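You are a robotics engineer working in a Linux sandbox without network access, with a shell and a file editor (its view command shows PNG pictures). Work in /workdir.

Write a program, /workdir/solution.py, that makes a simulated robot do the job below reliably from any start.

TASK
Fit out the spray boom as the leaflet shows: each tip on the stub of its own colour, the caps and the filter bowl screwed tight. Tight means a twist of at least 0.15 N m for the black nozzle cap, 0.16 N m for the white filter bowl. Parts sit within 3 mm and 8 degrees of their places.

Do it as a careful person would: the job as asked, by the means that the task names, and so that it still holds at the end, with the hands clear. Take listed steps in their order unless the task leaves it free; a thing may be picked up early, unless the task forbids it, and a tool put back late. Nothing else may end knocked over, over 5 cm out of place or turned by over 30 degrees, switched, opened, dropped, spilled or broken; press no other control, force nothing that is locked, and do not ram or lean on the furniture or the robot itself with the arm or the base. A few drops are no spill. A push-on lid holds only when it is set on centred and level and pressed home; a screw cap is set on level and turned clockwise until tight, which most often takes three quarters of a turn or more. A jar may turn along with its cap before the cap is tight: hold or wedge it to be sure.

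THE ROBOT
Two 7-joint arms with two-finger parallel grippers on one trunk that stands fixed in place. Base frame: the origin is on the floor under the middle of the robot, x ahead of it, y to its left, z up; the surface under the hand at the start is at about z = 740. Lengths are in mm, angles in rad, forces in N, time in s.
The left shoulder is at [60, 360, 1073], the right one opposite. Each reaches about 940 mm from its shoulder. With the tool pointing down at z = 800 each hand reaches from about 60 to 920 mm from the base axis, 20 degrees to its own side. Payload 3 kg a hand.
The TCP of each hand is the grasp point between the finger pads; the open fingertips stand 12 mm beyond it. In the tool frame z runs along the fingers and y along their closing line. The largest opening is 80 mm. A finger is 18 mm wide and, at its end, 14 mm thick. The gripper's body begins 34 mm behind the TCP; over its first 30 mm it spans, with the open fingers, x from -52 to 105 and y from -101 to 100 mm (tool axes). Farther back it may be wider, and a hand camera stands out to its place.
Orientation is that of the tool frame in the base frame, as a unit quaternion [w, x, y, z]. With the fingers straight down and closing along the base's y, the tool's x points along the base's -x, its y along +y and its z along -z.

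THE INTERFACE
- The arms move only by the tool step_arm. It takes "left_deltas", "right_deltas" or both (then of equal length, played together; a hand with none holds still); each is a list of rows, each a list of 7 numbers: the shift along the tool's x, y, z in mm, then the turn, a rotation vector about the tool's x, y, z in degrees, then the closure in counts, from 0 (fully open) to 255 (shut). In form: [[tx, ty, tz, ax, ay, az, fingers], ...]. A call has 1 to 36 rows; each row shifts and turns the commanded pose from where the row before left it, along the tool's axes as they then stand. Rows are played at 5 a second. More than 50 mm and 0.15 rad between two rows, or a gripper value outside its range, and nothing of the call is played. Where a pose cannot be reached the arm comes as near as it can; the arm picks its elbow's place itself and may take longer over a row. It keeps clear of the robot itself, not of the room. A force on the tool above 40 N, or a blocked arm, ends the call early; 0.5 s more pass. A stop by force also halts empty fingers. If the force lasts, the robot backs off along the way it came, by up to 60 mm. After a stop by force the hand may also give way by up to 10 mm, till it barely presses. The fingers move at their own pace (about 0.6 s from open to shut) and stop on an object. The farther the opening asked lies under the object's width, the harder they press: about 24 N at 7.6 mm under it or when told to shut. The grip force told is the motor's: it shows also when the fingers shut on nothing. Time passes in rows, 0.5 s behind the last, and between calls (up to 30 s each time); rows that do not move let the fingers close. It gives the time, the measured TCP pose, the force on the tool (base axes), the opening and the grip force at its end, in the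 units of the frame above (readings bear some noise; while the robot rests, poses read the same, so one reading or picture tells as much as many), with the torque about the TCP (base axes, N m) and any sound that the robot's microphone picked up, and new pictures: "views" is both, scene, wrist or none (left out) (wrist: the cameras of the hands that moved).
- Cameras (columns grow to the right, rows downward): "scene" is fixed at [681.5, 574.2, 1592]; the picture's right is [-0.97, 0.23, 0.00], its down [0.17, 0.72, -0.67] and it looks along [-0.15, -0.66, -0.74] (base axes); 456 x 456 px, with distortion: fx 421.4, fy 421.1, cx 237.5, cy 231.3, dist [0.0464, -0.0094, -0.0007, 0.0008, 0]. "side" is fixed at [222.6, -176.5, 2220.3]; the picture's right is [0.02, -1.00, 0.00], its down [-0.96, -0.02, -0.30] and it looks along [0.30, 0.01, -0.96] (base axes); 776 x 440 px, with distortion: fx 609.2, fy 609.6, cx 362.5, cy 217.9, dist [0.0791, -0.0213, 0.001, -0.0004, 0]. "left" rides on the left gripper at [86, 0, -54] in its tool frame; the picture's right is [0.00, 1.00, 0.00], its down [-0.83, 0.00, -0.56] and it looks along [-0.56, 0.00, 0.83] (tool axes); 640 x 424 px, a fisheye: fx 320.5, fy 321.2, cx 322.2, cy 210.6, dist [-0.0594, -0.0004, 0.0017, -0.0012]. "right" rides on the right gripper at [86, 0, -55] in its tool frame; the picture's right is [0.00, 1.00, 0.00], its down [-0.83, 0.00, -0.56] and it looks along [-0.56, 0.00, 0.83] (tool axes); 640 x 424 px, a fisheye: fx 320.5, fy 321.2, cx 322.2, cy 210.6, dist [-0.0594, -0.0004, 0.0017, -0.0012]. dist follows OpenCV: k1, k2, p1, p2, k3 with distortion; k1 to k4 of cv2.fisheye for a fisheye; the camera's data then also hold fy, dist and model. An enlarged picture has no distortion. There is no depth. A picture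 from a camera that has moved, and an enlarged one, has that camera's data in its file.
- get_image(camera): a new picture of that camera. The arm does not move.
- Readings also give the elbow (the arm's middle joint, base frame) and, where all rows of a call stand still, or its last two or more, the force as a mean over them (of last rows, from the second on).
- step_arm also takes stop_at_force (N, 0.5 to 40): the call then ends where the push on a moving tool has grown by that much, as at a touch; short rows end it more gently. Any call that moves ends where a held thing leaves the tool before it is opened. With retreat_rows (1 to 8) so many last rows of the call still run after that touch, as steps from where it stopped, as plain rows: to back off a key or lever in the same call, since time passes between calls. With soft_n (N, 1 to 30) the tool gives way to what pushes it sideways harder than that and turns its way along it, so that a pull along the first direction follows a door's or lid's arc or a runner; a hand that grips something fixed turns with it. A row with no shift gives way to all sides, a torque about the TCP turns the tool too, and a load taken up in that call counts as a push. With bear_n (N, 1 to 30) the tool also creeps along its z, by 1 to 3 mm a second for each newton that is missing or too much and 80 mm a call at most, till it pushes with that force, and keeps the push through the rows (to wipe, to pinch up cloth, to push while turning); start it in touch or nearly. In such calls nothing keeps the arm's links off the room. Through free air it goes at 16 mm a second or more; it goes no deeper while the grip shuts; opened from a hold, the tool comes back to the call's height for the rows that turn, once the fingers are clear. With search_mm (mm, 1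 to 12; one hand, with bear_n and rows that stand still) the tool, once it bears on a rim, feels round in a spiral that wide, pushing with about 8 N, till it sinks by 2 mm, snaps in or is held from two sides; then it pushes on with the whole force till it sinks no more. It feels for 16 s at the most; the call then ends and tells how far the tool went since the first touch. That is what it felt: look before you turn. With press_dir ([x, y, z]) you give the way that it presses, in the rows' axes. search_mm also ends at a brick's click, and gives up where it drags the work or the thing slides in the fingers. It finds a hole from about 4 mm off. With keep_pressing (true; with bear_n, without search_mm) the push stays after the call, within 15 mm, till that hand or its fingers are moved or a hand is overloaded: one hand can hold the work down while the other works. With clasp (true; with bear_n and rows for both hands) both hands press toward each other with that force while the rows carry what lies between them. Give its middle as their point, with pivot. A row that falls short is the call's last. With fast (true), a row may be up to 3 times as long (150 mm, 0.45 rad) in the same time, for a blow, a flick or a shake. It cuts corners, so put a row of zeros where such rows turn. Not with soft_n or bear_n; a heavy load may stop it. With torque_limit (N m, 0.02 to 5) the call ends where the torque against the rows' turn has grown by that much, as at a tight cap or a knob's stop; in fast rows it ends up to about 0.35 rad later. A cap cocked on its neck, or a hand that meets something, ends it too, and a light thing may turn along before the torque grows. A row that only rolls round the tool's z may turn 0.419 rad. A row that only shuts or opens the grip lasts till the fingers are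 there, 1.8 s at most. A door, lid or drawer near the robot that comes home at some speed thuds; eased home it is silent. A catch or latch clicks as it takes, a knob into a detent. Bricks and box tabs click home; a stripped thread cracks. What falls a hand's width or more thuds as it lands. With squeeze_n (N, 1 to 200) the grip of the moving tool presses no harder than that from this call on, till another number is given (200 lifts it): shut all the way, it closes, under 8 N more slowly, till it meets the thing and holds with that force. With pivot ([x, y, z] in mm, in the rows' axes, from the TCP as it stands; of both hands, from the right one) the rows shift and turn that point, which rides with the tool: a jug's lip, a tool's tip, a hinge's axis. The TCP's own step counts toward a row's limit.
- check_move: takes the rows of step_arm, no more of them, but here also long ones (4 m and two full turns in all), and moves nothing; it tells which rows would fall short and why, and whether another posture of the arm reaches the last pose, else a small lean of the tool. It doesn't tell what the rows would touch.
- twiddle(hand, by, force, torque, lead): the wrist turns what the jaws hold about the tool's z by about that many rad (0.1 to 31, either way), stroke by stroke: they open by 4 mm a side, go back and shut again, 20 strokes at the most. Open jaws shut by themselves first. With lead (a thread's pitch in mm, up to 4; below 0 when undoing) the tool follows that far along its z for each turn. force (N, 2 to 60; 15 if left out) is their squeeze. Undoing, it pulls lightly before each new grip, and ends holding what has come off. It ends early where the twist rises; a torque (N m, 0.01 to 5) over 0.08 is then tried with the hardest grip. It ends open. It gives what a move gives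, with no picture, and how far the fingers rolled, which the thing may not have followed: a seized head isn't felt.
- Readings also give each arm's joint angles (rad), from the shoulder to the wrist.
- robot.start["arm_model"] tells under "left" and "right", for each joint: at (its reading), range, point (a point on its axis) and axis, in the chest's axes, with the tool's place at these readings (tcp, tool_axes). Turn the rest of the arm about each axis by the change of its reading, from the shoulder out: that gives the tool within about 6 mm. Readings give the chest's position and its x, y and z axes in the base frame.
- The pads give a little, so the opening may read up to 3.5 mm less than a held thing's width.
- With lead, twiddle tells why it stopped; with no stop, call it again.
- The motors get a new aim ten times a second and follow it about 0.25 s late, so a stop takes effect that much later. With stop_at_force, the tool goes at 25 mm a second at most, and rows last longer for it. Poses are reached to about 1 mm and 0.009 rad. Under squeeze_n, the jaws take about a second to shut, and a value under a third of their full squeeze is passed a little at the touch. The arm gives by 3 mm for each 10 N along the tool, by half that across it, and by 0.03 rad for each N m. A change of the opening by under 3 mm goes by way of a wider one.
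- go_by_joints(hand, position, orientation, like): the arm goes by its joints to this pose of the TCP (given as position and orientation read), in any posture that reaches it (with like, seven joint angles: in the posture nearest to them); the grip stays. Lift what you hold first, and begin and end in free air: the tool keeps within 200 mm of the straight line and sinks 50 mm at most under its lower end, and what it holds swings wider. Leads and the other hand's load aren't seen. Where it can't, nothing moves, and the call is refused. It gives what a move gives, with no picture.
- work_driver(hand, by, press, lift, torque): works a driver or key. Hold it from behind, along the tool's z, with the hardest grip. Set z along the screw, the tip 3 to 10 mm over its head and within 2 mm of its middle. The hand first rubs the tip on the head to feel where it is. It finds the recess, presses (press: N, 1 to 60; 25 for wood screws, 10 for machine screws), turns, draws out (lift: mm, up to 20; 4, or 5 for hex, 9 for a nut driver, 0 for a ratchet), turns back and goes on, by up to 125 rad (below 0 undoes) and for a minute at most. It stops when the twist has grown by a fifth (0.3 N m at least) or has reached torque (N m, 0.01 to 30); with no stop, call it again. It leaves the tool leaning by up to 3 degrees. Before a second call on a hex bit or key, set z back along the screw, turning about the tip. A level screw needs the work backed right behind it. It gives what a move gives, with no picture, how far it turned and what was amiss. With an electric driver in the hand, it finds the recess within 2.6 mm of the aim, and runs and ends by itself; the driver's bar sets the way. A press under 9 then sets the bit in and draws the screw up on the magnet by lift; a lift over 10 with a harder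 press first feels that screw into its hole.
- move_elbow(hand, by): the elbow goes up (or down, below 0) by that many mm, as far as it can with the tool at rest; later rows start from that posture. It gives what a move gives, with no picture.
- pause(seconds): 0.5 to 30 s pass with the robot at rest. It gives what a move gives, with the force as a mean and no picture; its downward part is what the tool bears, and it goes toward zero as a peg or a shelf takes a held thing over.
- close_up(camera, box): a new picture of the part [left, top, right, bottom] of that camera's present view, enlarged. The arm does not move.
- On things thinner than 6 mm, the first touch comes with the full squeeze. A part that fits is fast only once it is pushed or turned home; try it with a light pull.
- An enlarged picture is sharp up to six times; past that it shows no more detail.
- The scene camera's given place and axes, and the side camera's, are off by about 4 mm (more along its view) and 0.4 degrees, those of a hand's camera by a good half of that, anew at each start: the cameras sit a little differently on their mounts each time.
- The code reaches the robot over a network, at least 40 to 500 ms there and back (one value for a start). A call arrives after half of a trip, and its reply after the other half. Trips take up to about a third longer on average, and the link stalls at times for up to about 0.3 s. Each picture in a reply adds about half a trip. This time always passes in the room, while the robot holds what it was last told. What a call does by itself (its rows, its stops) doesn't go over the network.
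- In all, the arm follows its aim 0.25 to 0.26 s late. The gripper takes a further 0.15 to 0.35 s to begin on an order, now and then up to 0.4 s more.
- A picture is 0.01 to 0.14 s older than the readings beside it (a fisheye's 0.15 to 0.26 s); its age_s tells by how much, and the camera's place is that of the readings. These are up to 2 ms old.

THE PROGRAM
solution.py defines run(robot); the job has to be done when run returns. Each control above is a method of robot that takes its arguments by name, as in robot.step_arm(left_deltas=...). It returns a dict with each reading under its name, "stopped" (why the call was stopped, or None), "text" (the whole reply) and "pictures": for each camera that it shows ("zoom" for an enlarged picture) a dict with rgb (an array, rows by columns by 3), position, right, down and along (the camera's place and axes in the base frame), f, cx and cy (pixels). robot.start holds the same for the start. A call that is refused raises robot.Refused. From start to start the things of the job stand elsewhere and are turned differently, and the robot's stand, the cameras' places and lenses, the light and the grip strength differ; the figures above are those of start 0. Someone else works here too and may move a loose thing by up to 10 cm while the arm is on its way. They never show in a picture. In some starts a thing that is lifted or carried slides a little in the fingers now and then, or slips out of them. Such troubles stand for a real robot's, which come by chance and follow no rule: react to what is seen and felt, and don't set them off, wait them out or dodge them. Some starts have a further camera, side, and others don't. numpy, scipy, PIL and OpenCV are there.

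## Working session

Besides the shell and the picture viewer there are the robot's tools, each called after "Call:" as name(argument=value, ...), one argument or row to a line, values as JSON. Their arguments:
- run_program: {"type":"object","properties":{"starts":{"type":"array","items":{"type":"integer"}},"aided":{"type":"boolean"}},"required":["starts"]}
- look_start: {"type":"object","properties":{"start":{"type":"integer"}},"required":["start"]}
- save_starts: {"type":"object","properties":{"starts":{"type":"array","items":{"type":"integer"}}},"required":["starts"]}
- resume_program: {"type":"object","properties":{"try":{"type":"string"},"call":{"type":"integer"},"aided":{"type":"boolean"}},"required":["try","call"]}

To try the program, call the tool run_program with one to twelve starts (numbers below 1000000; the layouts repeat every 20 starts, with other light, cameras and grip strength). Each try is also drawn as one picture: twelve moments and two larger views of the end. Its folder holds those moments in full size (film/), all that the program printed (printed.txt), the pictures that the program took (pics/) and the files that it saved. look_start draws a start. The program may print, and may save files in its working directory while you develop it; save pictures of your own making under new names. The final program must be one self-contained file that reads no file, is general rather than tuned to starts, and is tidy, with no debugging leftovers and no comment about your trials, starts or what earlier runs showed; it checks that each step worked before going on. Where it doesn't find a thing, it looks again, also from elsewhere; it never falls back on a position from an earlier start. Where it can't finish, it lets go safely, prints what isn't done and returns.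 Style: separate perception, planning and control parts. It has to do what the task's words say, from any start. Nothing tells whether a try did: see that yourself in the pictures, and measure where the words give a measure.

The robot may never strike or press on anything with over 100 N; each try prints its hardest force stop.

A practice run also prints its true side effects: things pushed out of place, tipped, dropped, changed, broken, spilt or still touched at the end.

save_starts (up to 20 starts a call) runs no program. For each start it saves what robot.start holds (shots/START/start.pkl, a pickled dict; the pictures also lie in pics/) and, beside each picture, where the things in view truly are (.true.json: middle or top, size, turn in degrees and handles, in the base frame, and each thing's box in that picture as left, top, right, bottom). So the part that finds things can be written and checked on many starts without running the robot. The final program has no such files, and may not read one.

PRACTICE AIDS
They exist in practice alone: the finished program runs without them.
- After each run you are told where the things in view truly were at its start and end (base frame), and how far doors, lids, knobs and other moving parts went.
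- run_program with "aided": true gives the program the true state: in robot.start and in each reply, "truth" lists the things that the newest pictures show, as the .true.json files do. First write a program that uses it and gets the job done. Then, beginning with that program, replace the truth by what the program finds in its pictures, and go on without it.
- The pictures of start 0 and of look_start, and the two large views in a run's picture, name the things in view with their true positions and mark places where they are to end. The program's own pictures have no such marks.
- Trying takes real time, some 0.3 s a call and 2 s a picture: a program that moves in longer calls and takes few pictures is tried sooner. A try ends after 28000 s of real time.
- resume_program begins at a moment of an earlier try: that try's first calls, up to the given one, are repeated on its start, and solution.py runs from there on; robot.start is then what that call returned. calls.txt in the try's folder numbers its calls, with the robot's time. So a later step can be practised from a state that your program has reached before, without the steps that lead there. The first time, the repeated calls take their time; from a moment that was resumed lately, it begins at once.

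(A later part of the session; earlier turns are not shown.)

```bash
cd /workdir; sed -n 331,530p src/c_planning.py; cat src/d_control.py
```

```text
    leans = np.abs(wrap(grip.pitch + tilts))
    rests = heights_at(leans, shape.section[:, [0, 0, 1]]).max(1)
    falls = np.maximum(0, 2 - rests - heights_at(tilts, hand_points(0) - grip.pose.foot).min(1))
    costs = np.where(leans < shape.rights_from, 7 * leans / shape.rights_from, 14 + leans / 10)
    costs += 6 * falls / shape.radius
    k = costs.argmin()
    return costs[k], tilts[k], rests[k] + falls[k]


def free_spots(bench, blocks, shared):
    """Places on the bare table with room around them, as (cost, point); shared ones suit both hands."""
    gaps = beside(bench.bare, blocks).min(1)
    inside = np.array([bench.from_edge(point) for point in bench.bare])
    nearer, farther = np.sort([np.linalg.norm((bench.bare - point)[:, :2], axis=1) for point in SHOULDERS.values()], 0)
    costs = np.maximum(0, (70 if shared else 130) - gaps) / 20 + np.maximum(0, 130 - inside) / 25
    costs += np.maximum(0, 150 - bench.from_screens(bench.bare)) / 20 + np.maximum(0, nearer - 600) / 30
    costs += np.maximum(0, farther - 620) / (25 if shared else 150)
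    spots = []
    for k in np.argsort(costs):
        if len(spots) < 10 and gaps[k] > 25 and all(np.linalg.norm(bench.bare[k] - spot) > 45 for _, spot in spots):
            spots.append((costs[k] - costs.min(), bench.bare[k]))
    return spots


def plan_setting_down(bench, blocks, spots, hand, grip, present):
    """The best (cost, aim) for leaving a held part on the table.

    A part that may come to lie gets room for the tilted hand that is to stand it up.
    """
    _, tilt, height = setting_down(grip)
    points, lean = hand_points(round(grip.width + 8)), wrap(grip.pitch + tilt)

    def rest(option):
        spot, yaw = option
        aim = aim_with(grip.pose.foot, spot + height * UP, yaw, tilt)
        cost = strain(hand, aim)
        if cost < np.inf:
            cost += crowding(room(bench, blocks, hand, aim, points))
        if cost < np.inf and abs(lean) > grip.kind.shape.rights_from:
            later = [Aim(spot + 34 * UP, yaw + 180 * (lean < 0) + turn, 50) for turn in (-360, 0, 360)]
            cost += min(10, crowding(room(bench, blocks, hand, later[0], points, margin=15))
                        + min(strain(other, aim) for other in SHOULDERS for aim in later))
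        return cost, aim

    options = [(cost + abs(yaw - bearing(spot - SHOULDERS[hand])) / 120 + abs(yaw - present) / 240, (spot, yaw))
               for cost, spot in spots for yaw in range(-220, 221, 20)]
    return best(ranked(options, rest))


def plan_moves(bench, part, socket, hands):
    """Plans, best first, that bring a part into a socket or, with no socket, upright to a free spot.

    hands gives for each hand that may be used its present yaw and the cost of using it.
    """
    blocks = bench.obstacles(part)
    spots = [] if socket else free_spots(bench, blocks, shared=part.pose.lean < 10)

    def rest(option):
        hand, grip, tilt, yaws = option
        if not all(within_reach(hand, point, tilt) for point in [part.middle] + ([socket.mouth] if socket else [])):
            return np.inf, None
        taking, pick = plan_pick(bench, blocks, hand, part, grip, tilt, yaws, hands[hand][0])
        if pick is None:
            return np.inf, None
        if socket:
            leaving, place = plan_insertion(bench, hand, grip, socket, pick[0].yaw)
        else:
            leaving, place = plan_setting_down(bench, blocks, spots, hand, grip, pick[0].yaw)
        return taking + leaving, Plan(hand, grip, *pick, place, socket is not None)

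    return ranked([(cost + extra, (hand, grip, tilt, yaws))
                   for cost, grip, tilt, yaws in grips_on(part) for hand, (_, extra) in hands.items()], rest)


def plan_transfers(bench, part, socket, hands):
    """Plans for a part, best first: straight into its socket if it stands upright, else by way of the table."""
    if covered(bench, part):
        return iter(())
    direct = plan_moves(bench, part, socket, hands) if part.pose.lean < 10 else ()
    relayed = ((cost + 9, plan) for cost, plan in plan_moves(bench, part, None, hands))
    return (plan for _, plan in heapq.merge(direct, relayed, key=lambda choice: choice[0]))


def plan_pulls(bench, part, hands):
    """Drags, best first, for which the open fingers slide in round a part and come back with it."""
    shape, pose, blocks = part.kind.shape, part.pose, bench.obstacles(part)
    if 10 <= pose.lean <= 170:
        along = bearing(pose.axis) + np.arange(-360, 361, 180)
        pinches = [(0, yaw, pose.at(share * shape.height), 2 * shape.radius)
                   for yaw in along for share in (0.15, 0.5, 0.85)]
        length = shape.height * np.hypot(*pose.axis[:2]) + 2 * shape.radius * abs(pose.axis[2])
        pinches += [(2, yaw + 90, part.middle, length) for yaw in along]
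    else:
        top = part.floor + shape.height
        pinches = [(cost, yaw, np.r_[part.middle[:2], height], 2 * shape.radius)
                   for yaw in range(-240, 241, 10) for cost, height in ((0, part.middle[2]), (1, top - 3))]

    def rest(option):
        hand, yaw, tilt, point, own, opening, way = option
        start = aim_with(own, point, yaw, tilt)
        points, cost = hand_points(opening, 13), strain(hand, start)
        start = lifted(start, points, part.floor + 1.5)
        if cost == np.inf or (point - start.position) @ start.axes[:, 2] > FINGERTIP - 1:
            return np.inf, None
        gap, end = room(bench, blocks, hand, start, points, under=True), None
        for distance in range(5, 41, 5):
            step = replace(start, position=start.position + way * distance * heading(yaw))
            if gap < TOUCHING or bench.from_edge(step.position) < 30 or strain(hand, step) == np.inf:
                break
            beyond = room(bench, blocks, hand, step, points, under=True)
            if beyond < min(gap, 2):
                break
            gap = min(gap, beyond)
            if distance >= 15 and room(bench, blocks, hand, step, points) > 2:
                end = step
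        if end is None:
            return np.inf, None
        short = (40 - np.linalg.norm(end.position - start.position)) / 6
        return cost + crowding(gap) + short + 3 * failures(bench, start), Drag(hand, opening, start, end)

    options = []
    for hand, (cost, yaw, point, width), tilt, way in product(hands, pinches, TILTS, (-1, 1)):
        if way * tilt >= 0 and within_reach(hand, point, tilt):
            cost += hands[hand][1] + abs(yaw) / 120 + abs(tilt) / 25
            options += [(cost + more, (hand, yaw, tilt, point, np.array([way * x, 0, z]), round(width + 5), way))
                        for more, x, z in ((0, 3, 7), (1.5, 7, 10))]
    return (drag for _, drag in ranked(options, rest))


def plan_drags(bench, part, hands):
    """Drags, best first, with the shut fingertips on the top of a part."""
    blocks, points = bench.obstacles(part), hand_points(0)
    walls, top = blocks[blocks[:, 6] > part.floor + 2], np.r_[part.middle[:2], block_of(part)[6]]
    shifts = []
    for shift in (35 * heading(angle) for angle in range(0, 360, 15)):
        way = top + np.linspace(0, 1, 10)[:, None] * shift
        gaps = np.minimum(beside(way, walls).min(1), bench.from_screens(way) - 30)
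        if gaps.min() > min(gaps[0] - 0.5, part.kind.shape.radius + 2) and bench.from_edge(way[-1]) > 30:
            shifts.append(((gaps[0] - gaps[-1]) / 5 + 3 * (bench.floor_at(way[-1], -8) < part.floor - 2), shift))
    shifts = sorted(shifts, key=lambda option: option[0])[:3]

    def rest(option):
        hand, yaw, tilt, own = option
        start = aim_with(own, top, yaw, tilt)
        if strain(hand, start) < np.inf and room(bench, blocks, hand, start, points) > TOUCHING:
            for cost, shift in shifts:
                end = replace(start, position=start.position + shift)
                gap = min(room(bench, blocks, hand, step, points) for step in [start, *between(start, end, 12, 1)])
                cost += max(strain(hand, start), strain(hand, end)) + crowding(gap) - shifts[0][0]
                if cost < np.inf:
                    return cost + 3 * failures(bench, start), Drag(hand, 0, start, end)
        return np.inf, None

    # A tilted hand bears on the part with the lower edge of its fingertips.
    contacts = [(0, 0), (0, -6.5), (0, 6.5), *((tilt, -np.sign(tilt) * PAD) for tilt in (-8, -14, -20, 10, 20))]
    ways = product(hands, range(-240, 241, 10), contacts, (0, -11, 11))
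    options = [(hands[hand][1] + abs(yaw) / 120 + abs(tilt) / 3 + (abs(x) + abs(y)) / 10,
                (hand, yaw, tilt, np.array([x, y, FINGERTIP]))) for hand, yaw, (tilt, x), y in ways]
    return (drag for _, drag in ranked(options, rest))


def plan_pairing(bench, tasks, hands):
    """Of the open (kind, socket)s of a step and the parts for them, the pair to do next."""
    parts = [part for part in bench.parts if any(part.kind is kind for kind, _ in tasks)]
    costs = np.full((len(parts), len(tasks)), 1000.0)
    for (row, part), (column, (kind, socket)) in product(enumerate(parts), enumerate(tasks)):
        if part.kind is kind:
            direct = best(plan_moves(bench, part, socket, hands))[0] if part.pose.lean < 10 else np.inf
            costs[row, column] = min(direct, 20) + np.linalg.norm(part.middle - socket.mouth) / 400
    row, column = min(zip(*linear_sum_assignment(costs)), key=lambda pair: costs[pair])
    return parts[row], tasks[column][1]


def plan_regrasp(kind, socket, rise, hands):
    """The (hand, aim) for holding from above a part whose foot is so far over the mouth of its socket."""
    height = rise + kind.shape.holds[0]
    if kind.shape.radius < socket.radius:
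        height = max(height, 1.5)
    position = socket.mouth + (height + FINGERTIP) * UP
    options = []
    for hand, (_, extra) in hands.items():
        aim = Aim(position, bearing(position - SHOULDERS[hand]))
        options.append((extra + 3 * strain(hand, aim), hand, aim))
    cost, hand, aim = min(options, key=lambda option: option[0])
    if cost == np.inf:
        raise Trouble(f"no hand reaches over the {socket.name} socket")
    return hand, aim


def survey_targets(bench):
    """Points to look at so that all of the table within reach is seen, for each hand in turn."""
    right = bench.place(0, bench.wall)[1]
    columns = np.linspace(right + 130, max(right + 1100, 440), 6)
    for hand, side in (("left", columns[3:]), ("right", columns[2::-1])):
        for row, x in enumerate((470, 660, 830)):
            for y in side[::1 if row % 2 == 0 else -1]:
                yield hand, np.array([x, y, TABLE])


# ======================================================================================
# Control
# ======================================================================================

class Arm:
    """One arm with its gripper and camera. It keeps track of the pose that it has commanded."""

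    SQUEEZE = 18.0      # N
    WIDE = (172, 0, 472, 300)

    def __init__(self, robot, hand):
        self.robot, self.hand, self.reading = robot, hand, robot.start
        self.lens = robot.start["pictures"][hand]
        self.posture = self.read("joint angles").tolist()
        self.mount, self.tint, self.grip = np.zeros(6), None, None
        self.opening = round(min(80.0, float(self.read("opening"))))
        self.resume()

    def read(self, name):
        return np.array(self.reading[f"{self.hand}_{name}"], float)

    def measured(self):
        w, x, y, z = self.read("orientation")
        return self.read("position"), Rotation.from_quat([x, y, z, w]).as_matrix()

    def resume(self):
        """Go on from the measured pose."""
        position, self.axes = self.measured()
        middle = bearing(position - SHOULDERS[self.hand]) + np.mean(WRIST_TURNS[self.hand])
        yaw = middle + wrap(bearing(self.axes[:, 1]) - 90 - middle)
        along = self.axes[:, 2]
        self.aim = Aim(position, yaw, bearing([-along[2], -along @ heading(yaw)]))

    @property
    def wound(self):
        """Whether the upper arm has rolled so far that the elbow may swing out to the side."""
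        return abs(self.read("joint angles")[2]) > 0.8

    def points(self):
        """The outside of the hand and of what it holds, in the tool's frame."""
        if self.grip is None:
            return hand_points(self.opening)
        return np.vstack([hand_points(round(self.grip.width)), self.grip.hull()])

    # ---- Moving

    def _rest(self):
        return [0.0] * 6 + [round(255 * (1 - self.opening / 80))]

    def _rows(self, corners, step, turn, rests=1):
        rows, aim, axes = [], self.aim, self.axes
        for corner in corners:
            for after in between(aim, corner, step, turn):
                turned = Rotation.from_matrix(axes.T @ after.axes).as_rotvec(degrees=True)
                rows.append([*map(float, np.r_[(after.position - aim.position) @ axes, turned]), self._rest()[6]])
                aim, axes = after, after.axes
            rows += [self._rest()] * rests
        return rows

    def _step(self, rows, **options):
        self.reading = self.robot.step_arm(**{f"{self.hand}_deltas": rows}, **options)
        return self.reading["stopped"]

    def can(self, corners):
        """Whether the arm reaches all the way through some aims."""
        try:
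            reply = self.robot.check_move(**{f"{self.hand}_deltas": self._rows(corners, 250, 40, rests=0)})
        except self.robot.Refused:
            return False
        return "fall short" not in reply["text"]

    def follow(self, corners, step=45.0, **options):
        """Move through some aims; return whether the hand got to the last."""
        rows, goal, stopped = self._rows(corners, step, 7.5), corners[-1], None
        while rows and not stopped:
            stopped, rows = self._step(rows[:36], **options), rows[36:]
        if not stopped and np.linalg.norm(self.read("position") - goal.position) > 2.5:
            stopped = self._step([self._rest()] * 2)
        position, axes = self.measured()
        shift, turn = position - goal.position, Rotation.from_matrix(goal.axes.T @ axes).as_rotvec()
        there = not stopped and np.linalg.norm(shift) < 6 and np.linalg.norm(turn) < 0.05
        if there:
            self.aim = replace(goal, position=goal.position + 0.3 * shift)
            self.axes = goal.axes @ Rotation.from_rotvec(0.3 * turn).as_matrix()
        else:
            self.resume()
        if self.grip is not None and self.read("opening") < 0.4 * self.grip.width:
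            lost, self.grip = self.grip.kind, None
            raise Dropped(f"the {lost.name} has left the fingers", position)
        return there

    def go(self, corners, step=45.0):
        """Move through free air."""
        if self.follow(corners, step):
            return
        if self.reading["stopped"]:
            raise Trouble(f"the {self.hand} hand was stopped: {self.reading['stopped']}")
        raise Stuck(f"the {self.hand} arm fell short")

    def unwind(self):
        """Rise into free air and take up the posture that the arm had at first."""
        hub = HUBS[self.hand]
        self.follow([lifted(self.aim, self.points(), OVER_BOOM + 70)], 15)
        if self.aim.place(self.points())[:, 2].min() < OVER_BOOM:
            raise Trouble(f"the {self.hand} hand does not get up")
        if self.wound:
            with suppress(self.robot.Refused):
                self.reading = self.robot.move_elbow(hand=self.hand, by=200)
        self.follow([replace(self.aim, position=hub.position)])
        x, y, z, w = Rotation.from_matrix(hub.axes).as_quat().tolist()
        with suppress(self.robot.Refused):
            self.reading = self.robot.go_by_joints(
                hand=self.hand, position=hub.position.tolist(), orientation=[w, x, y, z], like=self.posture)
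        self.resume()

    def settle(self, aim, own=np.zeros(3), step=10.0):
        """Move to an aim and correct, till a point of the hand is within the arm's precision of its place."""
        for _ in range(6):
            self.go([aim], step)
            position, axes = self.measured()
            miss = position + axes @ own - aim.place(own)
            if np.hypot(miss[0], miss[1]) < 0.5 and abs(miss[2]) < 0.8:
                break

    def lower(self, aim, step, force):
        """Move straight and slowly, till there or till a touch."""
        start, way = self.aim.position, unit(aim.position - self.aim.position)
        if not self.follow([aim], step, stop_at_force=force):
            on_line = start + way * (way @ (self.read("position") - start))
            if np.linalg.norm(on_line - self.read("position")) < 3:
                self.aim, self.axes = replace(aim, position=on_line), aim.axes

    # ---- Gripping

    def open(self, opening):
        opening = min(80, round(opening))
        if opening != self.opening:
            self.opening, self.grip = opening, None
            self._step([self._rest()], squeeze_n=200)

    def shut(self):
        self.opening = 0
        self._step([self._rest()], squeeze_n=self.SQUEEZE)

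    def close(self, kind, pose, width):
        """Shut the fingers on a part; return whether they hold something of its width."""
        self.shut()
        if -4 < self.read("opening") - width < 2.5:
            self.note_grip(kind, pose, width)
        return self.grip is not None

    def note_grip(self, kind, pose, width):
        """Enter where a part is in the fingers, which centre it and set it square between them."""
        position, axes = self.measured()
        middle, axis = (pose.at(kind.shape.height / 2) - position) @ axes, unit(pose.axis @ axes * [1, 0, 1])
        self.grip = Grip(kind, Pose(middle * [1, 0, 1] - axis * kind.shape.height / 2, axis), width)

    def held_pose(self):
        position, axes = self.measured()
        return Pose(position + axes @ self.grip.pose.foot, axes @ self.grip.pose.axis)

    def twist(self, by, torque):
        """Screw a part on, and rise from it; return how far the fingers rolled (rad) and whether it got stiff."""
        start = self.aim
        reply = self.reading = self.robot.twiddle(hand=self.hand, by=by, force=15, torque=torque, lead=LEAD)
        self.opening = round(min(80.0, float(self.read("opening"))))
        self.resume()
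        self.follow([self.aim.raised(25), start.raised(25)], 8)
        return abs(reply["fingers rolled"]), "torque" in (reply["stopped"] or "")

    # ---- Looking

    def view(self, box=None):
        """A part of the camera's picture, enlarged, or else all of it."""
        if box is None:
            return View(self.robot.get_image(camera=self.hand)["pictures"][self.hand], self.mount)
        reply = self.robot.close_up(camera=self.hand, box=[int(edge) for edge in box])
        return View(reply["pictures"]["zoom"], self.mount)

    def view_of(self, point, radius):
        """An enlarged picture of what is within a radius of a point."""
        position, axes = self.measured()
        local = CAMERA_AXES @ ((point - position) @ axes - CAMERA)
        half = np.clip(self.lens["f"] * radius / np.linalg.norm(local), 54, 150)
        middle = np.clip(pixels(self.lens, local), half, np.array(self.lens["rgb"].shape[1::-1]) - half)
        return self.view([*(middle - half), *(middle + half)])

    def with_masks(self, view):
        return view, colour_masks(view, self.tint)
```

```bash
cd /workdir; cat src/e_job.py
```

```text
# ======================================================================================
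# The job
# ======================================================================================

class Job:
    def __init__(self, robot):
        self.arms = {hand: Arm(robot, hand) for hand in SHOULDERS}
        self.active = "left"
        self.bench = None
        self.todo = [task for step in STEPS for task in step]

    def loose(self, name):
        """How many parts of a kind are not on the boom yet."""
        return sum(kind == name and KINDS[kind] not in self.bench.sockets[socket].fitted for kind, socket in self.todo)

    # ---- Getting about

    def hands(self):
        """For each hand its yaw and the cost of using it."""
        return {hand: (arm.aim.yaw, 0.0 if hand == self.active else 1.0) for hand, arm in self.arms.items()}

    def use(self, hand):
        """The arm of a hand, with the other one out of its way."""
        for arm in self.arms.values():
            if arm.hand != hand:
                self.park(arm)
        self.active = hand
        return self.arms[hand]

    def park(self, arm):
        if np.linalg.norm(arm.aim.position - PARKED[arm.hand].position) > 20:
            self.travel(arm, PARKED[arm.hand])

    def travel(self, arm, aim):
        """Go to an aim through free air; from a fresh posture, if the present one will not do."""
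        if arm.wound and np.linalg.norm(aim.position - arm.aim.position) > 100:
            arm.unwind()
        try:
            arm.go(plan_route(self.bench, arm.hand, arm.aim, aim, arm.points()))
        except Stuck:
            arm.unwind()
            arm.go(plan_route(self.bench, arm.hand, arm.aim, aim, arm.points()))

    def can_travel(self, arm, *aims):
        try:
            legs = [plan_route(self.bench, arm.hand, *leg, arm.points()) for leg in zip((arm.aim, *aims), aims)]
        except Stuck:
            return False
        return arm.can([corner for leg in legs for corner in leg])

    def face(self, hands, target, distance, down, **wishes):
        """Bring one of some hands to where it has a good view of a target; return its arm."""
        def looks(hand):
            yaw, extra = hands[hand]
            aims = plan_looks(self.bench, hand, target, distance, down, yaw, **wishes)
            return ((cost + extra, hand, aim) for cost, aim in aims)

        for _ in range(2):
            for _, hand, aim in islice(heapq.merge(*map(looks, hands), key=lambda look: look[0]), 8):
                arm = self.use(hand)
                if self.can_travel(arm, aim):
                    self.travel(arm, aim)
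                    return arm
            self.arms[self.active].unwind()
        raise Stuck("no hand gets to where it could see")

    # ---- Getting to know the bench

    def find_boom(self):
        """From high up, find the stubs and the wall."""
        for x, left, right in ((480, 200, -330), (400, 100, -260), (560, 260, -300)):
            pictures, whole = [], []
            for hand, y in (("right", right), ("left", left)):
                self.arms[hand].follow([replace(self.arms[hand].aim, position=np.array([x, y, 1150.0]))])
            for hand, inward in (("right", 140), ("left", -140)):
                arm = self.arms[hand]
                view = arm.view(Arm.WIDE)
                arm.tint = table_tint(view)
                pictures += map(arm.with_masks, (view, arm.view(np.add(Arm.WIDE, [inward, 0, inward, 0]))))
                whole.append(arm.with_masks(arm.view()))
            try:
                self.bench = Bench(find_stubs(pictures))
            except Trouble as trouble:
                print(f"Looking again: {trouble}")
                continue
            self.bench.wall = find_wall(whole + pictures, self.bench)
            return
        raise Trouble("the boom is not in sight")

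    def calibrate(self):
        """Look at the sockets from several sides, to learn exactly where they and the cameras are."""
        sockets = sorted(self.bench.sockets.values(), key=lambda socket: -socket.mouth[1])
        sightings = []
        for hand, (outer, inner, neck), side in (("right", sockets[:1:-1], 1), ("left", sockets[:3], -1)):
            for socket, yaw, tilt, distance, down in (
                    (outer, 0, 0, 260, -5), (outer, -70, 0, 135, 8), (outer, 0, 0, 135, 8),
                    (inner, 0, 25, 135, 8), (inner, 0, -15, 135, 14), (inner, 70, 0, 135, 8), (inner, 150, 0, 135, 8),
                    (neck, 60, 0, 150, 3), (neck, 0, 0, 150, 3)):
                with suppress(Stuck):
                    arm = self.face({hand: (side * yaw, 0)}, socket.mouth, distance, down, tilt=tilt)
                    sightings.append((hand, socket, arm.view_of(socket.mouth - 15 * UP, 38)))
        for hand, mount in calibrate(sightings, sockets).items():
            self.arms[hand].mount = mount

    def survey(self, yaw=0.0):
        """Look over all of the table for the boards, the leaflet and the loose parts."""
        pictures = []
        for hand, target in survey_targets(self.bench):
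            with suppress(Stuck):
                arm = self.face({hand: (yaw, 0)}, target, 355, -11)
                pictures.append(arm.with_masks(arm.view(Arm.WIDE)))
        map_bench(pictures, self.bench)
        found = merge_parts([part for picture in pictures for part in find_parts(*picture, self.bench)])
        self.bench.parts = [part for name in KINDS
                            for part in [part for part in found if part.kind.name == name][:self.loose(name)]]

    def note_parts(self, arm):
        """Add the parts in a hand's view that are not known yet."""
        for part in merge_parts(find_parts(*arm.with_masks(arm.view(Arm.WIDE)), self.bench)):
            least = 0.35 if self.lacking([part.kind.name]) else 0.5
            if part.score > least and self.loose(part.kind.name) and not any(map(part.overlaps, self.bench.parts)):
                self.bench.parts.append(part)

    def look_around(self, point):
        self.note_parts(self.face({hand: (0, extra) for hand, (_, extra) in self.hands().items()},
                                  np.r_[point[:2], TABLE], 340, -11))

    def lacking(self, names):
        return [name for name in names if sum(part.kind.name == name for part in self.bench.parts) < self.loose(name)]

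    def find_missing(self, names):
        for yaw in (0, -50, 50):
            if self.lacking(names):
                print(f"Looking for: {', '.join(self.lacking(names))}")
                self.survey(yaw)
        if self.lacking(names):
            raise Hopeless(f"not found: {', '.join(self.lacking(names))}")

    # ---- Taking and leaving parts

    def sight(self, hands, part):
        """Look closely at a part and its neighbours; return whether it is as it was thought to be.

        A part that has turned up again where it was doubted is looked at from another side, and
        a clear shape will then do: the hand's shadow can spoil a colour.
        """
        shape, doubts = part.kind.shape, self.bench.doubts(part)
        hands = {hand: (yaw + (0, 60, -60)[doubts % 3], extra) for hand, (yaw, extra) in hands.items()}
        arm = self.face(hands, part.middle, 150 + shape.height / 2, 3, thing=part, radius=shape.radius)
        view, masks = arm.with_masks(arm.view_of(part.middle, 14 + np.hypot(shape.radius, shape.height / 2)))
        seen = locate(view, self.bench, part.kind, part.middle, 9)
        if not (seen.score > 0.42 and coloured(view, masks, seen) or seen.score > 0.5 and doubts):
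            print(f"The {part.kind.name} is not where it was")
            self.bench.parts.remove(part)
            self.bench.doubted.append(part)
            self.look_around(part.middle)
            return False
        same = abs(seen.pose.lean - part.pose.lean) < 10
        part.pose, part.score = seen.pose, seen.score
        self.note_parts(arm)
        return same

    def pick(self, arm, part, plan):
        arm.open(plan.opening)
        above = lifted(plan.pick.raised(15), arm.points(), OVER_PARTS)
        self.travel(arm, above)
        arm.lower(plan.pick, 5, 5)
        if np.linalg.norm(arm.read("position") - plan.pick.position) < 2.5:
            arm.settle(plan.pick)
            if arm.close(part.kind, part.pose, plan.grip.width):
                self.bench.parts.remove(part)
                arm.go([plan.pick.raised(24)], 8)
                return
        self.bench.failed.append(plan.pick)
        arm.open(plan.opening)
        arm.go([above], 15)
        raise Trouble(f"the fingers did not get hold of the {part.kind.name}")

    def drag(self, part):
        """Draw a part away from whatever leaves the fingers no room."""
        drags = (islice(plan(self.bench, part, self.hands()), 6) for plan in (plan_pulls, plan_drags))
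        for drag in chain.from_iterable(drags):
            arm = self.use(drag.hand)
            arm.open(drag.opening)
            if self.can_travel(arm, drag.start, drag.end):
                break
        else:
            raise Trouble(f"there is no way to take the {part.kind.name}")
        print(f"Drawing the {part.kind.name} into the open")
        self.bench.failed.append(drag.start)
        entry = drag.end if drag.opening else drag.start
        self.travel(arm, lifted(entry.raised(15), arm.points(), OVER_PARTS))
        arm.lower(entry.raised(8), 5, 4)
        if drag.opening:
            arm.lower(drag.end, 2.5, 3)
            arm.lower(drag.start, 2, 3)
            arm.shut()
            arm.lower(drag.end.raised(1), 2, 8)
            arm.open(drag.opening + 3)
            arm.lower(drag.end.raised(1), 2.5, 8)
        else:
            arm.lower(drag.start.raised(-2), 1.5, 3)
            arm.follow([replace(drag.end, position=np.r_[drag.end.position[:2], arm.aim.position[2]])], 2, bear_n=4)
        arm.lower(arm.aim.raised(24), 5, 8)
        self.bench.parts.remove(part)
        self.look_around(part.middle + drag.end.position - drag.start.position)

    def check_grip(self, arm):
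        """See where the part is in the fingers; return whether it is near where it was thought to be."""
        grip, expected = arm.grip, arm.held_pose()
        shape = grip.kind.shape
        view = arm.view_of(expected.at(shape.height / 2), 12 + np.hypot(shape.radius, shape.height / 2))
        pose, score = locate_held(view, shape, expected, arm.axes[:, 1], grip.hold)
        if score < 0.3:
            raise Trouble(f"the {grip.kind.name} is not clear in the fingers")
        arm.note_grip(grip.kind, pose, grip.width)
        return np.linalg.norm(arm.grip.pose.foot - grip.pose.foot) < 3 and abs(arm.grip.pitch - grip.pitch) < 4

    def let_go(self, arm):
        arm.open(arm.grip.width + 8)
        arm.go([arm.aim.raised(24)], 8)

    def set_down(self, arm, shared=False, look=True):
        """Leave the held part on a free spot of the table, upright if the grip allows."""
        bench, blocks = self.bench, self.bench.obstacles()
        spots = free_spots(bench, blocks, shared)
        for _ in range(3):
            _, place = plan_setting_down(bench, blocks, spots, arm.hand, arm.grip, arm.aim.yaw)
            if place is None:
                raise Trouble("there is no room to put a part down")
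            self.travel(arm, place.raised(30))
            if not look or self.check_grip(arm):
                break
        arm.lower(place.raised(12), 5, 3)
        arm.lower(place.raised(-0.7), 1.5, 3)
        kind, pose = arm.grip.kind, arm.held_pose()
        self.let_go(arm)
        if look and pose.lean < kind.shape.rights_from:
            bench.parts.append(Part(kind, resting(kind.shape, pose.foot, TABLE)))
        else:
            self.look_around(pose.foot)

    # ---- Fitting

    def insert(self, arm, socket):
        """Put the held part in or on a socket and let go of it."""
        kind = arm.grip.kind

        def aim_at(height=None):
            _, place = plan_insertion(self.bench, arm.hand, arm.grip, socket, arm.aim.yaw)
            if place is None:
                raise Trouble(f"the {kind.name} cannot be put in as it is held")
            foot = place.place(arm.grip.pose.foot)
            return place if height is None else place.raised(socket.mouth[2] + height - foot[2])

        for ahead, left, force in ((0, 0, 4), (0, 0, 8), (1, 0, 8), (-1, 0, 8), (0, 1, 8), (0, -1, 8)):
            for _ in range(3):
                self.travel(arm, aim_at(kind.meets + 16))
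                if self.check_grip(arm):
                    break
            offset = ahead * heading(arm.aim.yaw) + left * heading(arm.aim.yaw + 90)
            near, place = (replace(aim, position=aim.position + offset) for aim in (aim_at(kind.meets + 3), aim_at()))
            arm.settle(near, arm.grip.pose.foot)
            arm.lower(place, 2.5, force)
            if arm.held_pose().foot[2] - socket.mouth[2] < kind.guided:
                socket.fitted.add(kind)
                return self.let_go(arm)
            print(f"The {kind.name} catches on the {socket.name} socket")
            arm.go([near.raised(8)], 8)
        raise Trouble(f"the {kind.name} does not go into the {socket.name} socket")

    def inspect(self, kind, socket, highest):
        """How far the foot of a part is over the mouth of its socket; None if it is not seen upright there.

        A part that seems to be higher than it should is looked at from other sides too.
        """
        target, rises = socket.mouth + max(0.0, kind.seat + kind.shape.height / 2) * UP, []
        for turn in (0, 50, -100):
            hands = {hand: (yaw + turn, extra) for hand, (yaw, extra) in self.hands().items()}
            arm = self.face(hands, target, 135 + kind.shape.height, 2, thing=socket)
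            rise = locate_fitted(arm.view_of(target, 14 + 0.7 * kind.shape.height), kind, socket)
            if rise is not None:
                rises.append(rise)
                if rise < highest:
                    break
        return min(rises, default=None)

    def over_fitted(self, kind, socket, rise):
        """Bring open fingers, pointing down, around a part on its socket; return their arm."""
        hand, aim = plan_regrasp(kind, socket, rise, self.hands())
        arm = self.use(hand)
        arm.open(2 * kind.shape.radius + 16)
        self.travel(arm, aim.raised(25))
        arm.lower(aim, 5, 5)
        if np.linalg.norm(arm.read("position") - aim.position) < 2.5:
            arm.settle(aim)
        return arm

    def seat(self, kind, socket):
        """See that a part which was let go sits as it should; if not, take it and put it in anew."""
        for _ in range(3):
            rise = self.inspect(kind, socket, kind.seat + 2.5)
            if rise is not None and rise < kind.seat + 2.5:
                return
            print(f"The {kind.name} does not sit right on the {socket.name} socket")
            rise = kind.seat + 2 if rise is None else rise
            arm = self.over_fitted(kind, socket, rise)
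            socket.fitted.remove(kind)
            if not arm.close(kind, Pose(socket.mouth + rise * UP), 2 * kind.shape.radius):
                arm.open(2 * kind.shape.radius + 16)
                raise Dropped(f"the {kind.name} is not on the {socket.name} socket", socket.mouth)
            self.insert(arm, socket)
        raise Trouble(f"the {kind.name} will not sit on the {socket.name} socket")

    def tighten(self, kind, socket):
        """Screw a part down till it takes well over the twist that is asked for, and see that it is home."""
        for torque in TWISTS:
            rise = max(kind.tight, kind.seat - socket.turned * LEAD / (2 * np.pi))
            rolled, stiff = self.over_fitted(kind, socket, rise).twist(12, torque)
            socket.turned += rolled
            if stiff:
                run_down = socket.turned > 0.75 * (kind.seat - kind.tight) * 2 * np.pi / LEAD
                rise = self.inspect(kind, socket, kind.tight + 2.5)
                if run_down if rise is None else rise < kind.tight + 2.5:
                    return
        raise Hopeless(f"the {kind.name} on the {socket.name} socket does not screw down")

    def complete(self, kind, socket):
        """Make sure of a part that has been let go on its socket."""
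        if not socket.turned:
            self.seat(kind, socket)
        if kind.tight is not None:
            self.tighten(kind, socket)
        self.todo.remove((kind.name, socket.name))
        self.bench.parts = [part for part in self.bench.parts if self.loose(part.kind.name)]
        print(f"Fitted: {kind.name} on the {socket.name} socket")

    def fetch(self, tasks):
        """Bring one part to its socket, or nearer to it."""
        self.find_missing({kind.name for kind, _ in tasks})
        part, socket = plan_pairing(self.bench, tasks, self.hands())
        plan = next(plan_transfers(self.bench, part, socket, self.hands()), None)
        if plan is None:
            if self.sight(self.hands(), part):
                self.drag(part)
            return
        if not self.sight({plan.hand: (plan.pick.yaw, 0)}, part):
            return
        arm = self.arms[plan.hand]
        for plan in islice(plan_transfers(self.bench, part, socket, {arm.hand: (arm.aim.yaw, 0)}), 8):
            if self.can_travel(arm, plan.pick, plan.place):
                break
            self.bench.failed.append(plan.pick)
        else:
            raise Trouble(f"the {arm.hand} hand cannot take the {part.kind.name}")
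        self.pick(arm, part, plan)
        if plan.direct:
            self.insert(arm, socket)
        else:
            self.set_down(arm, shared=part.pose.lean < 10)

    def recover(self, trouble):
        """Bring the hand at work into the open and empty it, and look for a part that has fallen."""
        arm = self.arms[self.active]
        arm.unwind()
        if arm.grip is not None:
            self.set_down(arm, look=False)
        if isinstance(trouble, Dropped):
            self.look_around(trouble.position)

    def do(self, step):
        trouble, troubles = None, 0
        for _ in range(60):
            tasks = [(KINDS[kind], self.bench.sockets[socket]) for kind, socket in step if (kind, socket) in self.todo]
            if not tasks:
                return
            try:
                if trouble is not None:
                    self.recover(trouble)
                    trouble = None
                begun = [(kind, socket) for kind, socket in tasks if kind in socket.fitted]
                if begun:
                    self.complete(*begun[0])
                else:
                    self.fetch(tasks)
            except Hopeless:
                raise
            except Trouble as new:
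                print(f"Trouble: {new}")
                trouble, troubles = new, troubles + 1
                if troubles > 12:
                    break
        raise Trouble("too many things went wrong")

    def finish(self):
        """Put down what is held and take the hands away."""
        for arm in sorted(self.arms.values(), key=lambda arm: arm.hand != self.active):
            if self.bench is not None:
                if arm.grip is not None:
                    self.set_down(arm, look=False)
                self.park(arm)


def run(robot):
    job = Job(robot)
    try:
        job.find_boom()
        job.calibrate()
        job.survey()
        for step in STEPS:
            job.do(step)
    except (Trouble, robot.Refused) as trouble:
        print(f"Stopped: {trouble}")
    try:
        job.finish()
    except (Trouble, robot.Refused) as trouble:
        print(f"The hands are not put away: {trouble}")
    for kind, socket in job.todo:
        print(f"Not done: {kind} on the {socket} socket")
    if not job.todo:
        print("The boom is fitted out")
```

```bash
cd /workdir; python3 dev/summ.py runs/030_start6[4-9] runs/030_start7* | grep -v -e unwound -e catches | uniq -c | cut -c1-190 | sed 's/^ *1 //' | head -170; cat dev/x_drop.py; ls dev
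```

```text
== runs/030_start64 [ 955 p154   1900s  1727r] e calib 0 sight 0.53/2.0 held 0.52/1.2 OK
   tw 8.1T 6.8T 9.8T 6.8T 6.4T | str -32.4..-32.3 cor -6.7..-5.7 tip -1.0..1.3 cap -9.4 scr -10.2..-10.2 bowl -11.8
     267 ## TEST DROP core [669.8 213.2 834.4]
     267 ## Trouble: the core has left the fingers
     292 ## TEST DROP core [630.  138.  845.1]
     292 ## Trouble: the core has left the fingers
     358 ## Trouble: the fingers did not get hold of the core
     529 ## TEST DROP green tip [ 542.4 -214.4  875.3]
     529 ## Trouble: the green tip has left the fingers
     555 ## TEST DROP green tip [593.9  63.3 875. ]
     555 ## Trouble: the green tip has left the fingers
     567 ## drag green tip [552.05 -50.39 748.59] lean 121 dir 129
     568 ## Drawing the green tip into the open
     587 ## drag green tip [548.82 -42.88 748.65] lean 180 dir 0
     589 ## Drawing the green tip into the open
     612 plan right RELAY pick [512.4 -23.6 764.2] yaw 15 tilt -33 op 33 place [434.   29.9 757.3] yaw 40 tilt 32
     638 plan right RELAY pick [417.3  16.9 757.3] yaw 47 tilt -33 op 33 place [431.4  29.2 759.7] yaw 60 tilt 52
     644 ## Trouble: the fingers did not get hold of the green tip
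     659 plan right RELAY pick [417.6  17.2 757. ] yaw 47 tilt -24 op 33 place [430.4  27.4 760.6] yaw 60 tilt 54
== runs/030_start65 [ 928 p175   1953s  1751r] e calib 0 sight 0.48/1.0 held 0.39/1.0 OK
   tw 8.3T 10.8F 0.2T 8.9T 7.1T 6.8T | str -32.6..-32.0 cor -6.9..-6.2 tip -0.6..0.3 cap -8.3 scr -10.4..-10.4 bowl -11.6
     208 ## TEST DROP strainer [608.4  97.7 856.6]
     208 ## Trouble: the strainer has left the fingers
     219 plan left RELAY pick [607.5 132.7 754.4] yaw -109 tilt 0 op 28 place [438.3 136.7 764.6] yaw -40 tilt -39
     243 plan left RELAY pick [442.3 129.7 757.2] yaw -46 tilt 44 op 28 place [422.8 149.7 765.5] yaw -40 tilt -39
     368 ## TEST DROP core [686.4 130.5 882. ]
     368 ## Trouble: the core has left the fingers
     388 ## TEST DROP core [ 615.8 -195.   879.9]
     388 ## Trouble: the core has left the fingers
     394 ## Looking for: core
     452 ## The core is not where it was
     459 ## Trouble: the right hand cannot take the core
     466 ## drag core [ 691.9  -161.18  746.6 ] lean 90 dir -131
     468 ## Drawing the core into the open
     485 plan right RELAY pick [ 713.8 -134.6  755.5] yaw 49 tilt -8 op 27 place [411.3 -95.2 758.8] yaw 40 tilt 52
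     531 ## TEST DROP blue tip [ 711.4 -484.4  825.7]
     531 ## Trouble: the blue tip has left the fingers
     550 ## TEST DROP blue tip [ 672.6 -414.3  833.7]
     550 ## Trouble: the blue tip has left the fingers
     627 plan right RELAY pick [ 632.2 -462.1  756.9] yaw -96 tilt 49 op 23 place [427.9 142.1 757.3] yaw 40 tilt -34
     824 ## TEST DROP cap [598.6  53.5 882.4]
     824 ## Trouble: the cap has left the fingers
== runs/030_start68 [1028 p206   2192s  2054r] e calib 0 sight 0.48/0.9 held 0.56/1.0 OK
   tw 7.0T 6.8T 7.0T 7.1T 6.5T | str -32.9..-32.3 cor -6.4..-5.7 tip -0.5..0.3 cap -9.8 scr -10.2..-10.2 bowl -12.0
     311 ## TEST DROP core [666.2  84.6 825.1]
     311 ## Trouble: the core has left the fingers
     333 ## TEST DROP core [613.5 -58.8 846. ]
     333 ## Trouble: the core has left the fingers
     343 ## Trouble: the left hand cannot take the core
     350 ## drag core [659.9  25.2 746. ] lean 0 dir 0
     352 ## Drawing the core into the open
     377 ## TEST DROP core [599.7 -94.1 878.4]
     377 ## Trouble: the core has left the fingers
     383 ## Looking for: core
     443 plan right RELAY pick [567.7 161.8 757.2] yaw 58 tilt -29 op 27 place [451.   77.5 756.9] yaw 80 tilt 50
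     532 ## TEST DROP yellow tip [ 628.3 -261.6  849.6]
     532 ## Trouble: the yellow tip has left the fingers
     542 ## drag yellow tip [ 644.96 -277.25  748.59] lean 121 dir -77
     543 ## Drawing the yellow tip into the open
     556 ## drag yellow tip [ 645.16 -276.41  748.59] lean 121 dir -77
     557 ## Drawing the yellow tip into the open
     561 stop step_arm stopped in row 12 (right hand): the force on the tool passed its limit at 40 N (the readings are from after th [[-0.3, -0.1, -1.1], [-0.
     569 ## drag yellow tip [ 656.13 -277.89  748.59] lean 121 dir -128
     570 ## Drawing the yellow tip into the open
     583 ## drag yellow tip [ 659.97 -271.07  749.5 ] lean 90 dir -131
     584 ## Drawing the yellow tip into the open
     597 ## drag yellow tip [ 645.64 -272.66  748.59] lean 121 dir -129
     598 ## Drawing the yellow tip into the open
     611 ## drag yellow tip [ 651.59 -279.62  748.59] lean 121 dir -145
     612 ## Drawing the yellow tip into the open
     625 ## drag yellow tip [ 658.04 -291.18  748.59] lean 121 dir -157
     626 ## Drawing the yellow tip into the open
     640 plan right RELAY pick [ 663.5 -305.9  757.2] yaw 20 tilt 30 op 27 place [443.1  89.9 757.9] yaw 0 tilt 51
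     666 plan right RELAY pick [438.9  90.  757.2] yaw 0 tilt -29 op 33 place [494.5  49.9 756.9] yaw 0 tilt 50
     704 ## drag green tip [ 584.01 -455.72  748.65] lean 0 dir 0
     704 ## Trouble: there is no way to take the green tip
     711 ## drag green tip [ 583.69 -455.67  748.65] lean 0 dir 0
     711 ## Trouble: there is no way to take the green tip
     718 ## drag green tip [ 583.71 -455.57  748.65] lean 0 dir 0
     718 ## Trouble: there is no way to take the green tip
     725 ## drag green tip [ 583.65 -455.68  748.65] lean 0 dir 0
     725 ## Trouble: there is no way to take the green tip
     732 ## drag green tip [ 583.63 -455.77  748.65] lean 0 dir 0
     732 ## Trouble: there is no way to take the green tip
     740 ## drag green tip [ 583.82 -455.85  748.65] lean 0 dir 0
     740 ## Trouble: there is no way to take the green tip
     747 ## drag green tip [ 583.89 -455.58  748.65] lean 0 dir 0
     747 ## Trouble: there is no way to take the green tip
     754 ## drag green tip [ 583.59 -455.74  748.65] lean 0 dir 0
     756 ## Drawing the green tip into the open
     955 ## TEST DROP screen [ 600.2 -260.2  860.7]
     955 ## Trouble: the screen has left the fingers
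== runs/030_start69 [ 936 p164   2066s  1851r] e calib 0 sight 0.64/1.1 held 0.50/1.1 OK
   tw 8.3T 7.0T 10.3F 0.0T 7.1T 6.4T | str -32.7..-32.1 cor -6.7..-6.1 tip -0.6..1.0 cap -9.6 scr -9.4..-9.4 bowl -11.8
     273 ## TEST DROP core [597.9  18.3 852.5]
     273 ## Trouble: the core has left the fingers
     291 ## Trouble: the fingers did not get hold of the core
     323 ## The core is not where it was
     498 ## TEST DROP cap [625.6  81.3 881.9]
     498 ## Trouble: the cap has left the fingers
     515 stop step_arm stopped in row 1 (right hand): the held thing left the tool; the commanded pose is now the measured one [[0.4, -0.3, 0.3], [0.5, -0.1, 0
     603 ## TEST DROP cap [645.   59.  880.6]
     603 ## Trouble: the cap has left the fingers
     623 ## TEST DROP cap [659.  45. 881.]
     623 ## Trouble: the cap has left the fingers
     631 ## Looking for: cap
     753 plan right RELAY pick [720.7  38.9 767.2] yaw 45 tilt -19 op 45 place [432.5  37.9 763.6] yaw 60 tilt 54
     773 plan right RELAY pick [422.4  26.1 758.5] yaw 61 tilt -33 op 45 place [431.1  35.5 760.8] yaw 60 tilt 54
     853 ## TEST DROP screen [758.8 215.8 902.1]
     853 ## Trouble: the screen has left the fingers
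== runs/030_start71 [ 664 p128    914s   996r] e calib 0 sight 0.66/1.4 held 0.61/1.6 FAILED
   tw  | str -32.5..-32.2 cor -6.8..-5.9 tip -1.5..0.1
     147 ## Trouble: the fingers did not get hold of the strainer
     168 ## Trouble: the fingers did not get hold of the strainer
     233 ## The strainer is not where it was
     269 plan left RELAY pick [725.   38.9 757.2] yaw -96 tilt -29 op 28 place [414.6 -30.2 762.8] yaw -60 tilt 54
     331 ## TEST DROP core [483.2 204.8 822.5]
     331 ## Trouble: the core has left the fingers
     542 ## TEST DROP yellow tip [ 583.1 -206.   874.4]
     542 ## Trouble: the yellow tip has left the fingers
     569 ## TEST DROP blue tip [ 597.9 -323.9  876.1]
     569 ## Trouble: the blue tip has left the fingers
     582 ## drag blue tip [ 575.88 -343.    748.59] lean 121 dir 132
     582 ## Trouble: there is no way to take the blue tip
     589 ## drag blue tip [ 575.87 -342.9   748.59] lean 121 dir 132
     589 ## Trouble: there is no way to take the blue tip
     598 ## drag blue tip [ 576.37 -342.75  748.59] lean 121 dir 132
     598 ## Trouble: there is no way to take the blue tip
     607 ## drag blue tip [ 576.12 -342.88  748.59] lean 121 dir 131
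     607 ## Trouble: there is no way to take the blue tip
     614 ## drag blue tip [ 575.64 -343.34  748.59] lean 121 dir 131
     614 ## Trouble: there is no way to take the blue tip
     623 ## drag blue tip [ 576.31 -342.55  748.59] lean 121 dir 132
     623 ## Trouble: there is no way to take the blue tip
     632 ## drag blue tip [ 576.19 -342.76  748.59] lean 121 dir 131
     632 ## Trouble: there is no way to take the blue tip
     640 ## drag blue tip [ 576.08 -342.79  748.59] lean 121 dir 131
     640 ## Trouble: there is no way to take the blue tip
     647 ## drag blue tip [ 576.03 -343.06  748.59] lean 121 dir 132
     647 ## Trouble: there is no way to take the blue tip
     654 ## drag blue tip [ 575.82 -342.85  748.59] lean 121 dir 132
     654 ## Trouble: there is no way to take the blue tip
     662 ## drag blue tip [ 576.25 -342.8   748.59] lean 121 dir 132
     662 ## Trouble: there is no way to take the blue tip
     662 ## Stopped: too many things went wrong
== runs/030_start72 [1084 p177   2097s  1848r] e calib 0 sight 0.61/1.2 held 0.53/1.0 OK
   tw 6.7T 7.7T 7.1T 6.8T 6.4T | str -32.6..-32.2 cor -6.3..-5.4 tip -0.2..0.8 cap -9.9 scr -10.5..-10.5 bowl -11.9
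     352 ## TEST DROP core [ 645.9 -280.   881. ]
     352 ## Trouble: the core has left the fingers
     366 plan right RELAY pick [ 600.7 -274.1  757. ] yaw 34 tilt -24 op 27 place [461.6  81.1 757.7] yaw 40 tilt -36
     396 plan right RELAY pick [470.   88.1 757.3] yaw 38 tilt 38 op 27 place [454.7  75.4 757.3] yaw 40 tilt -34
     429 ## TEST DROP core [ 630.1 -238.5  847.1]
     429 ## Trouble: the core has left the fingers
     588 ## Trouble: the fingers did not get hold of the cap
     604 ## TEST DROP cap [ 649.8 -189.7  880.9]
     604 ## Trouble: the cap has left the fingers
     612 ## Looking for: cap
     695 ## TEST DROP cap [ 711.4 -249.1  855.6]
     695 ## Trouble: the cap has left the fingers
     819 ## TEST DROP cap [730.7 -37.  848.7]
     819 ## Trouble: the cap has left the fingers
     872 plan right RELAY pick [ 784.4 -343.8  766.9] yaw 0 tilt -33 op 45 place [443.5 -77.4 759.4] yaw 40 tilt 52
     897 plan right RELAY pick [429.6 -95.2 758.5] yaw 41 tilt -33 op 45 place [441.3 -79.2 760.8] yaw 40 tilt 54
     978 ## TEST DROP screen [ 648.1 -112.2  858.9]
     978 ## Trouble: the screen has left the fingers
     991 plan right RELAY pick [ 743.  -216.1  756.7] yaw 171 tilt -19 op 36 place [459.9  40.1 761.2] yaw 80 tilt 54

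_D={'rng':None,'n':0}
_st=Arm._step
def _drop(s,rows,**o):
    if _D['rng'] is None: _D['rng']=np.random.default_rng(int(abs(s.robot.start['left_position'][1])*977+s.robot.start['pictures']['left']['rgb'].sum()%1000))
    r=_D['rng']
    if s.grip is not None and not o and len(rows)>=8 and abs(s.grip.pitch)<35 and _D['n']<6 and r.random()<{'strainer':0.12,'core':0.2,'cap':0.3,'screen':0.5,'bowl':0.5}.get(s.grip.kind.name,0.25):
        _D['n']+=1; k=int(r.integers(0,len(rows)-3)); op=round(255*(1-(s.grip.width+12)/80))
        _st(s,[x[:6]+[op] if i>=k else x for i,x in enumerate(rows[:k+3])]); _st(s,[s._rest()],squeeze_n=18)
        _p('## TEST DROP',s.grip.kind.name,s.read('position'))
        return 'test drop'
    return _st(s,rows,**o)
Arm._step=_drop
_wrap(Job,'drag',None,lambda j,p:_p('## drag',p.kind.name,p.middle,'lean %.0f dir %.0f'%(p.pose.lean,bearing(p.pose.axis))))
all.png
ba0.py
baL.npy
baL.png
baR.npy
baR.png
base.py
boomfit.py
build.sh
cache0.pkl
cache10.pkl
cache13.pkl
cache15.pkl
cache17.pkl
cache6.pkl
cache7.pkl
cal0.pkl
colstat.py
ed.py
elbow.py
fit0.py
grip.py
grip2.py
hook.py
hough.py
hough2.py
leaf.py
lp.py
m.png
m2.png
m_cap.png
m_core.png
mont.py
mosaic.py
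probe_lib.py
resume.py
s.sh
shapefit.py
stats.py
stats.txt
summ.py
t17.py
t_41.py
t_bowl.py
t_col.py
t_fit.py
t_fit2.py
t_fit3.py
t_fit4.py
t_held.py
t_held2.py
t_held3.py
t_low.py
t_map.py
t_mem.py
t_note.py
t_plan.py
t_survey.py
util.py
x1.py
x_drift.py
x_drop.py
x_low.py
```

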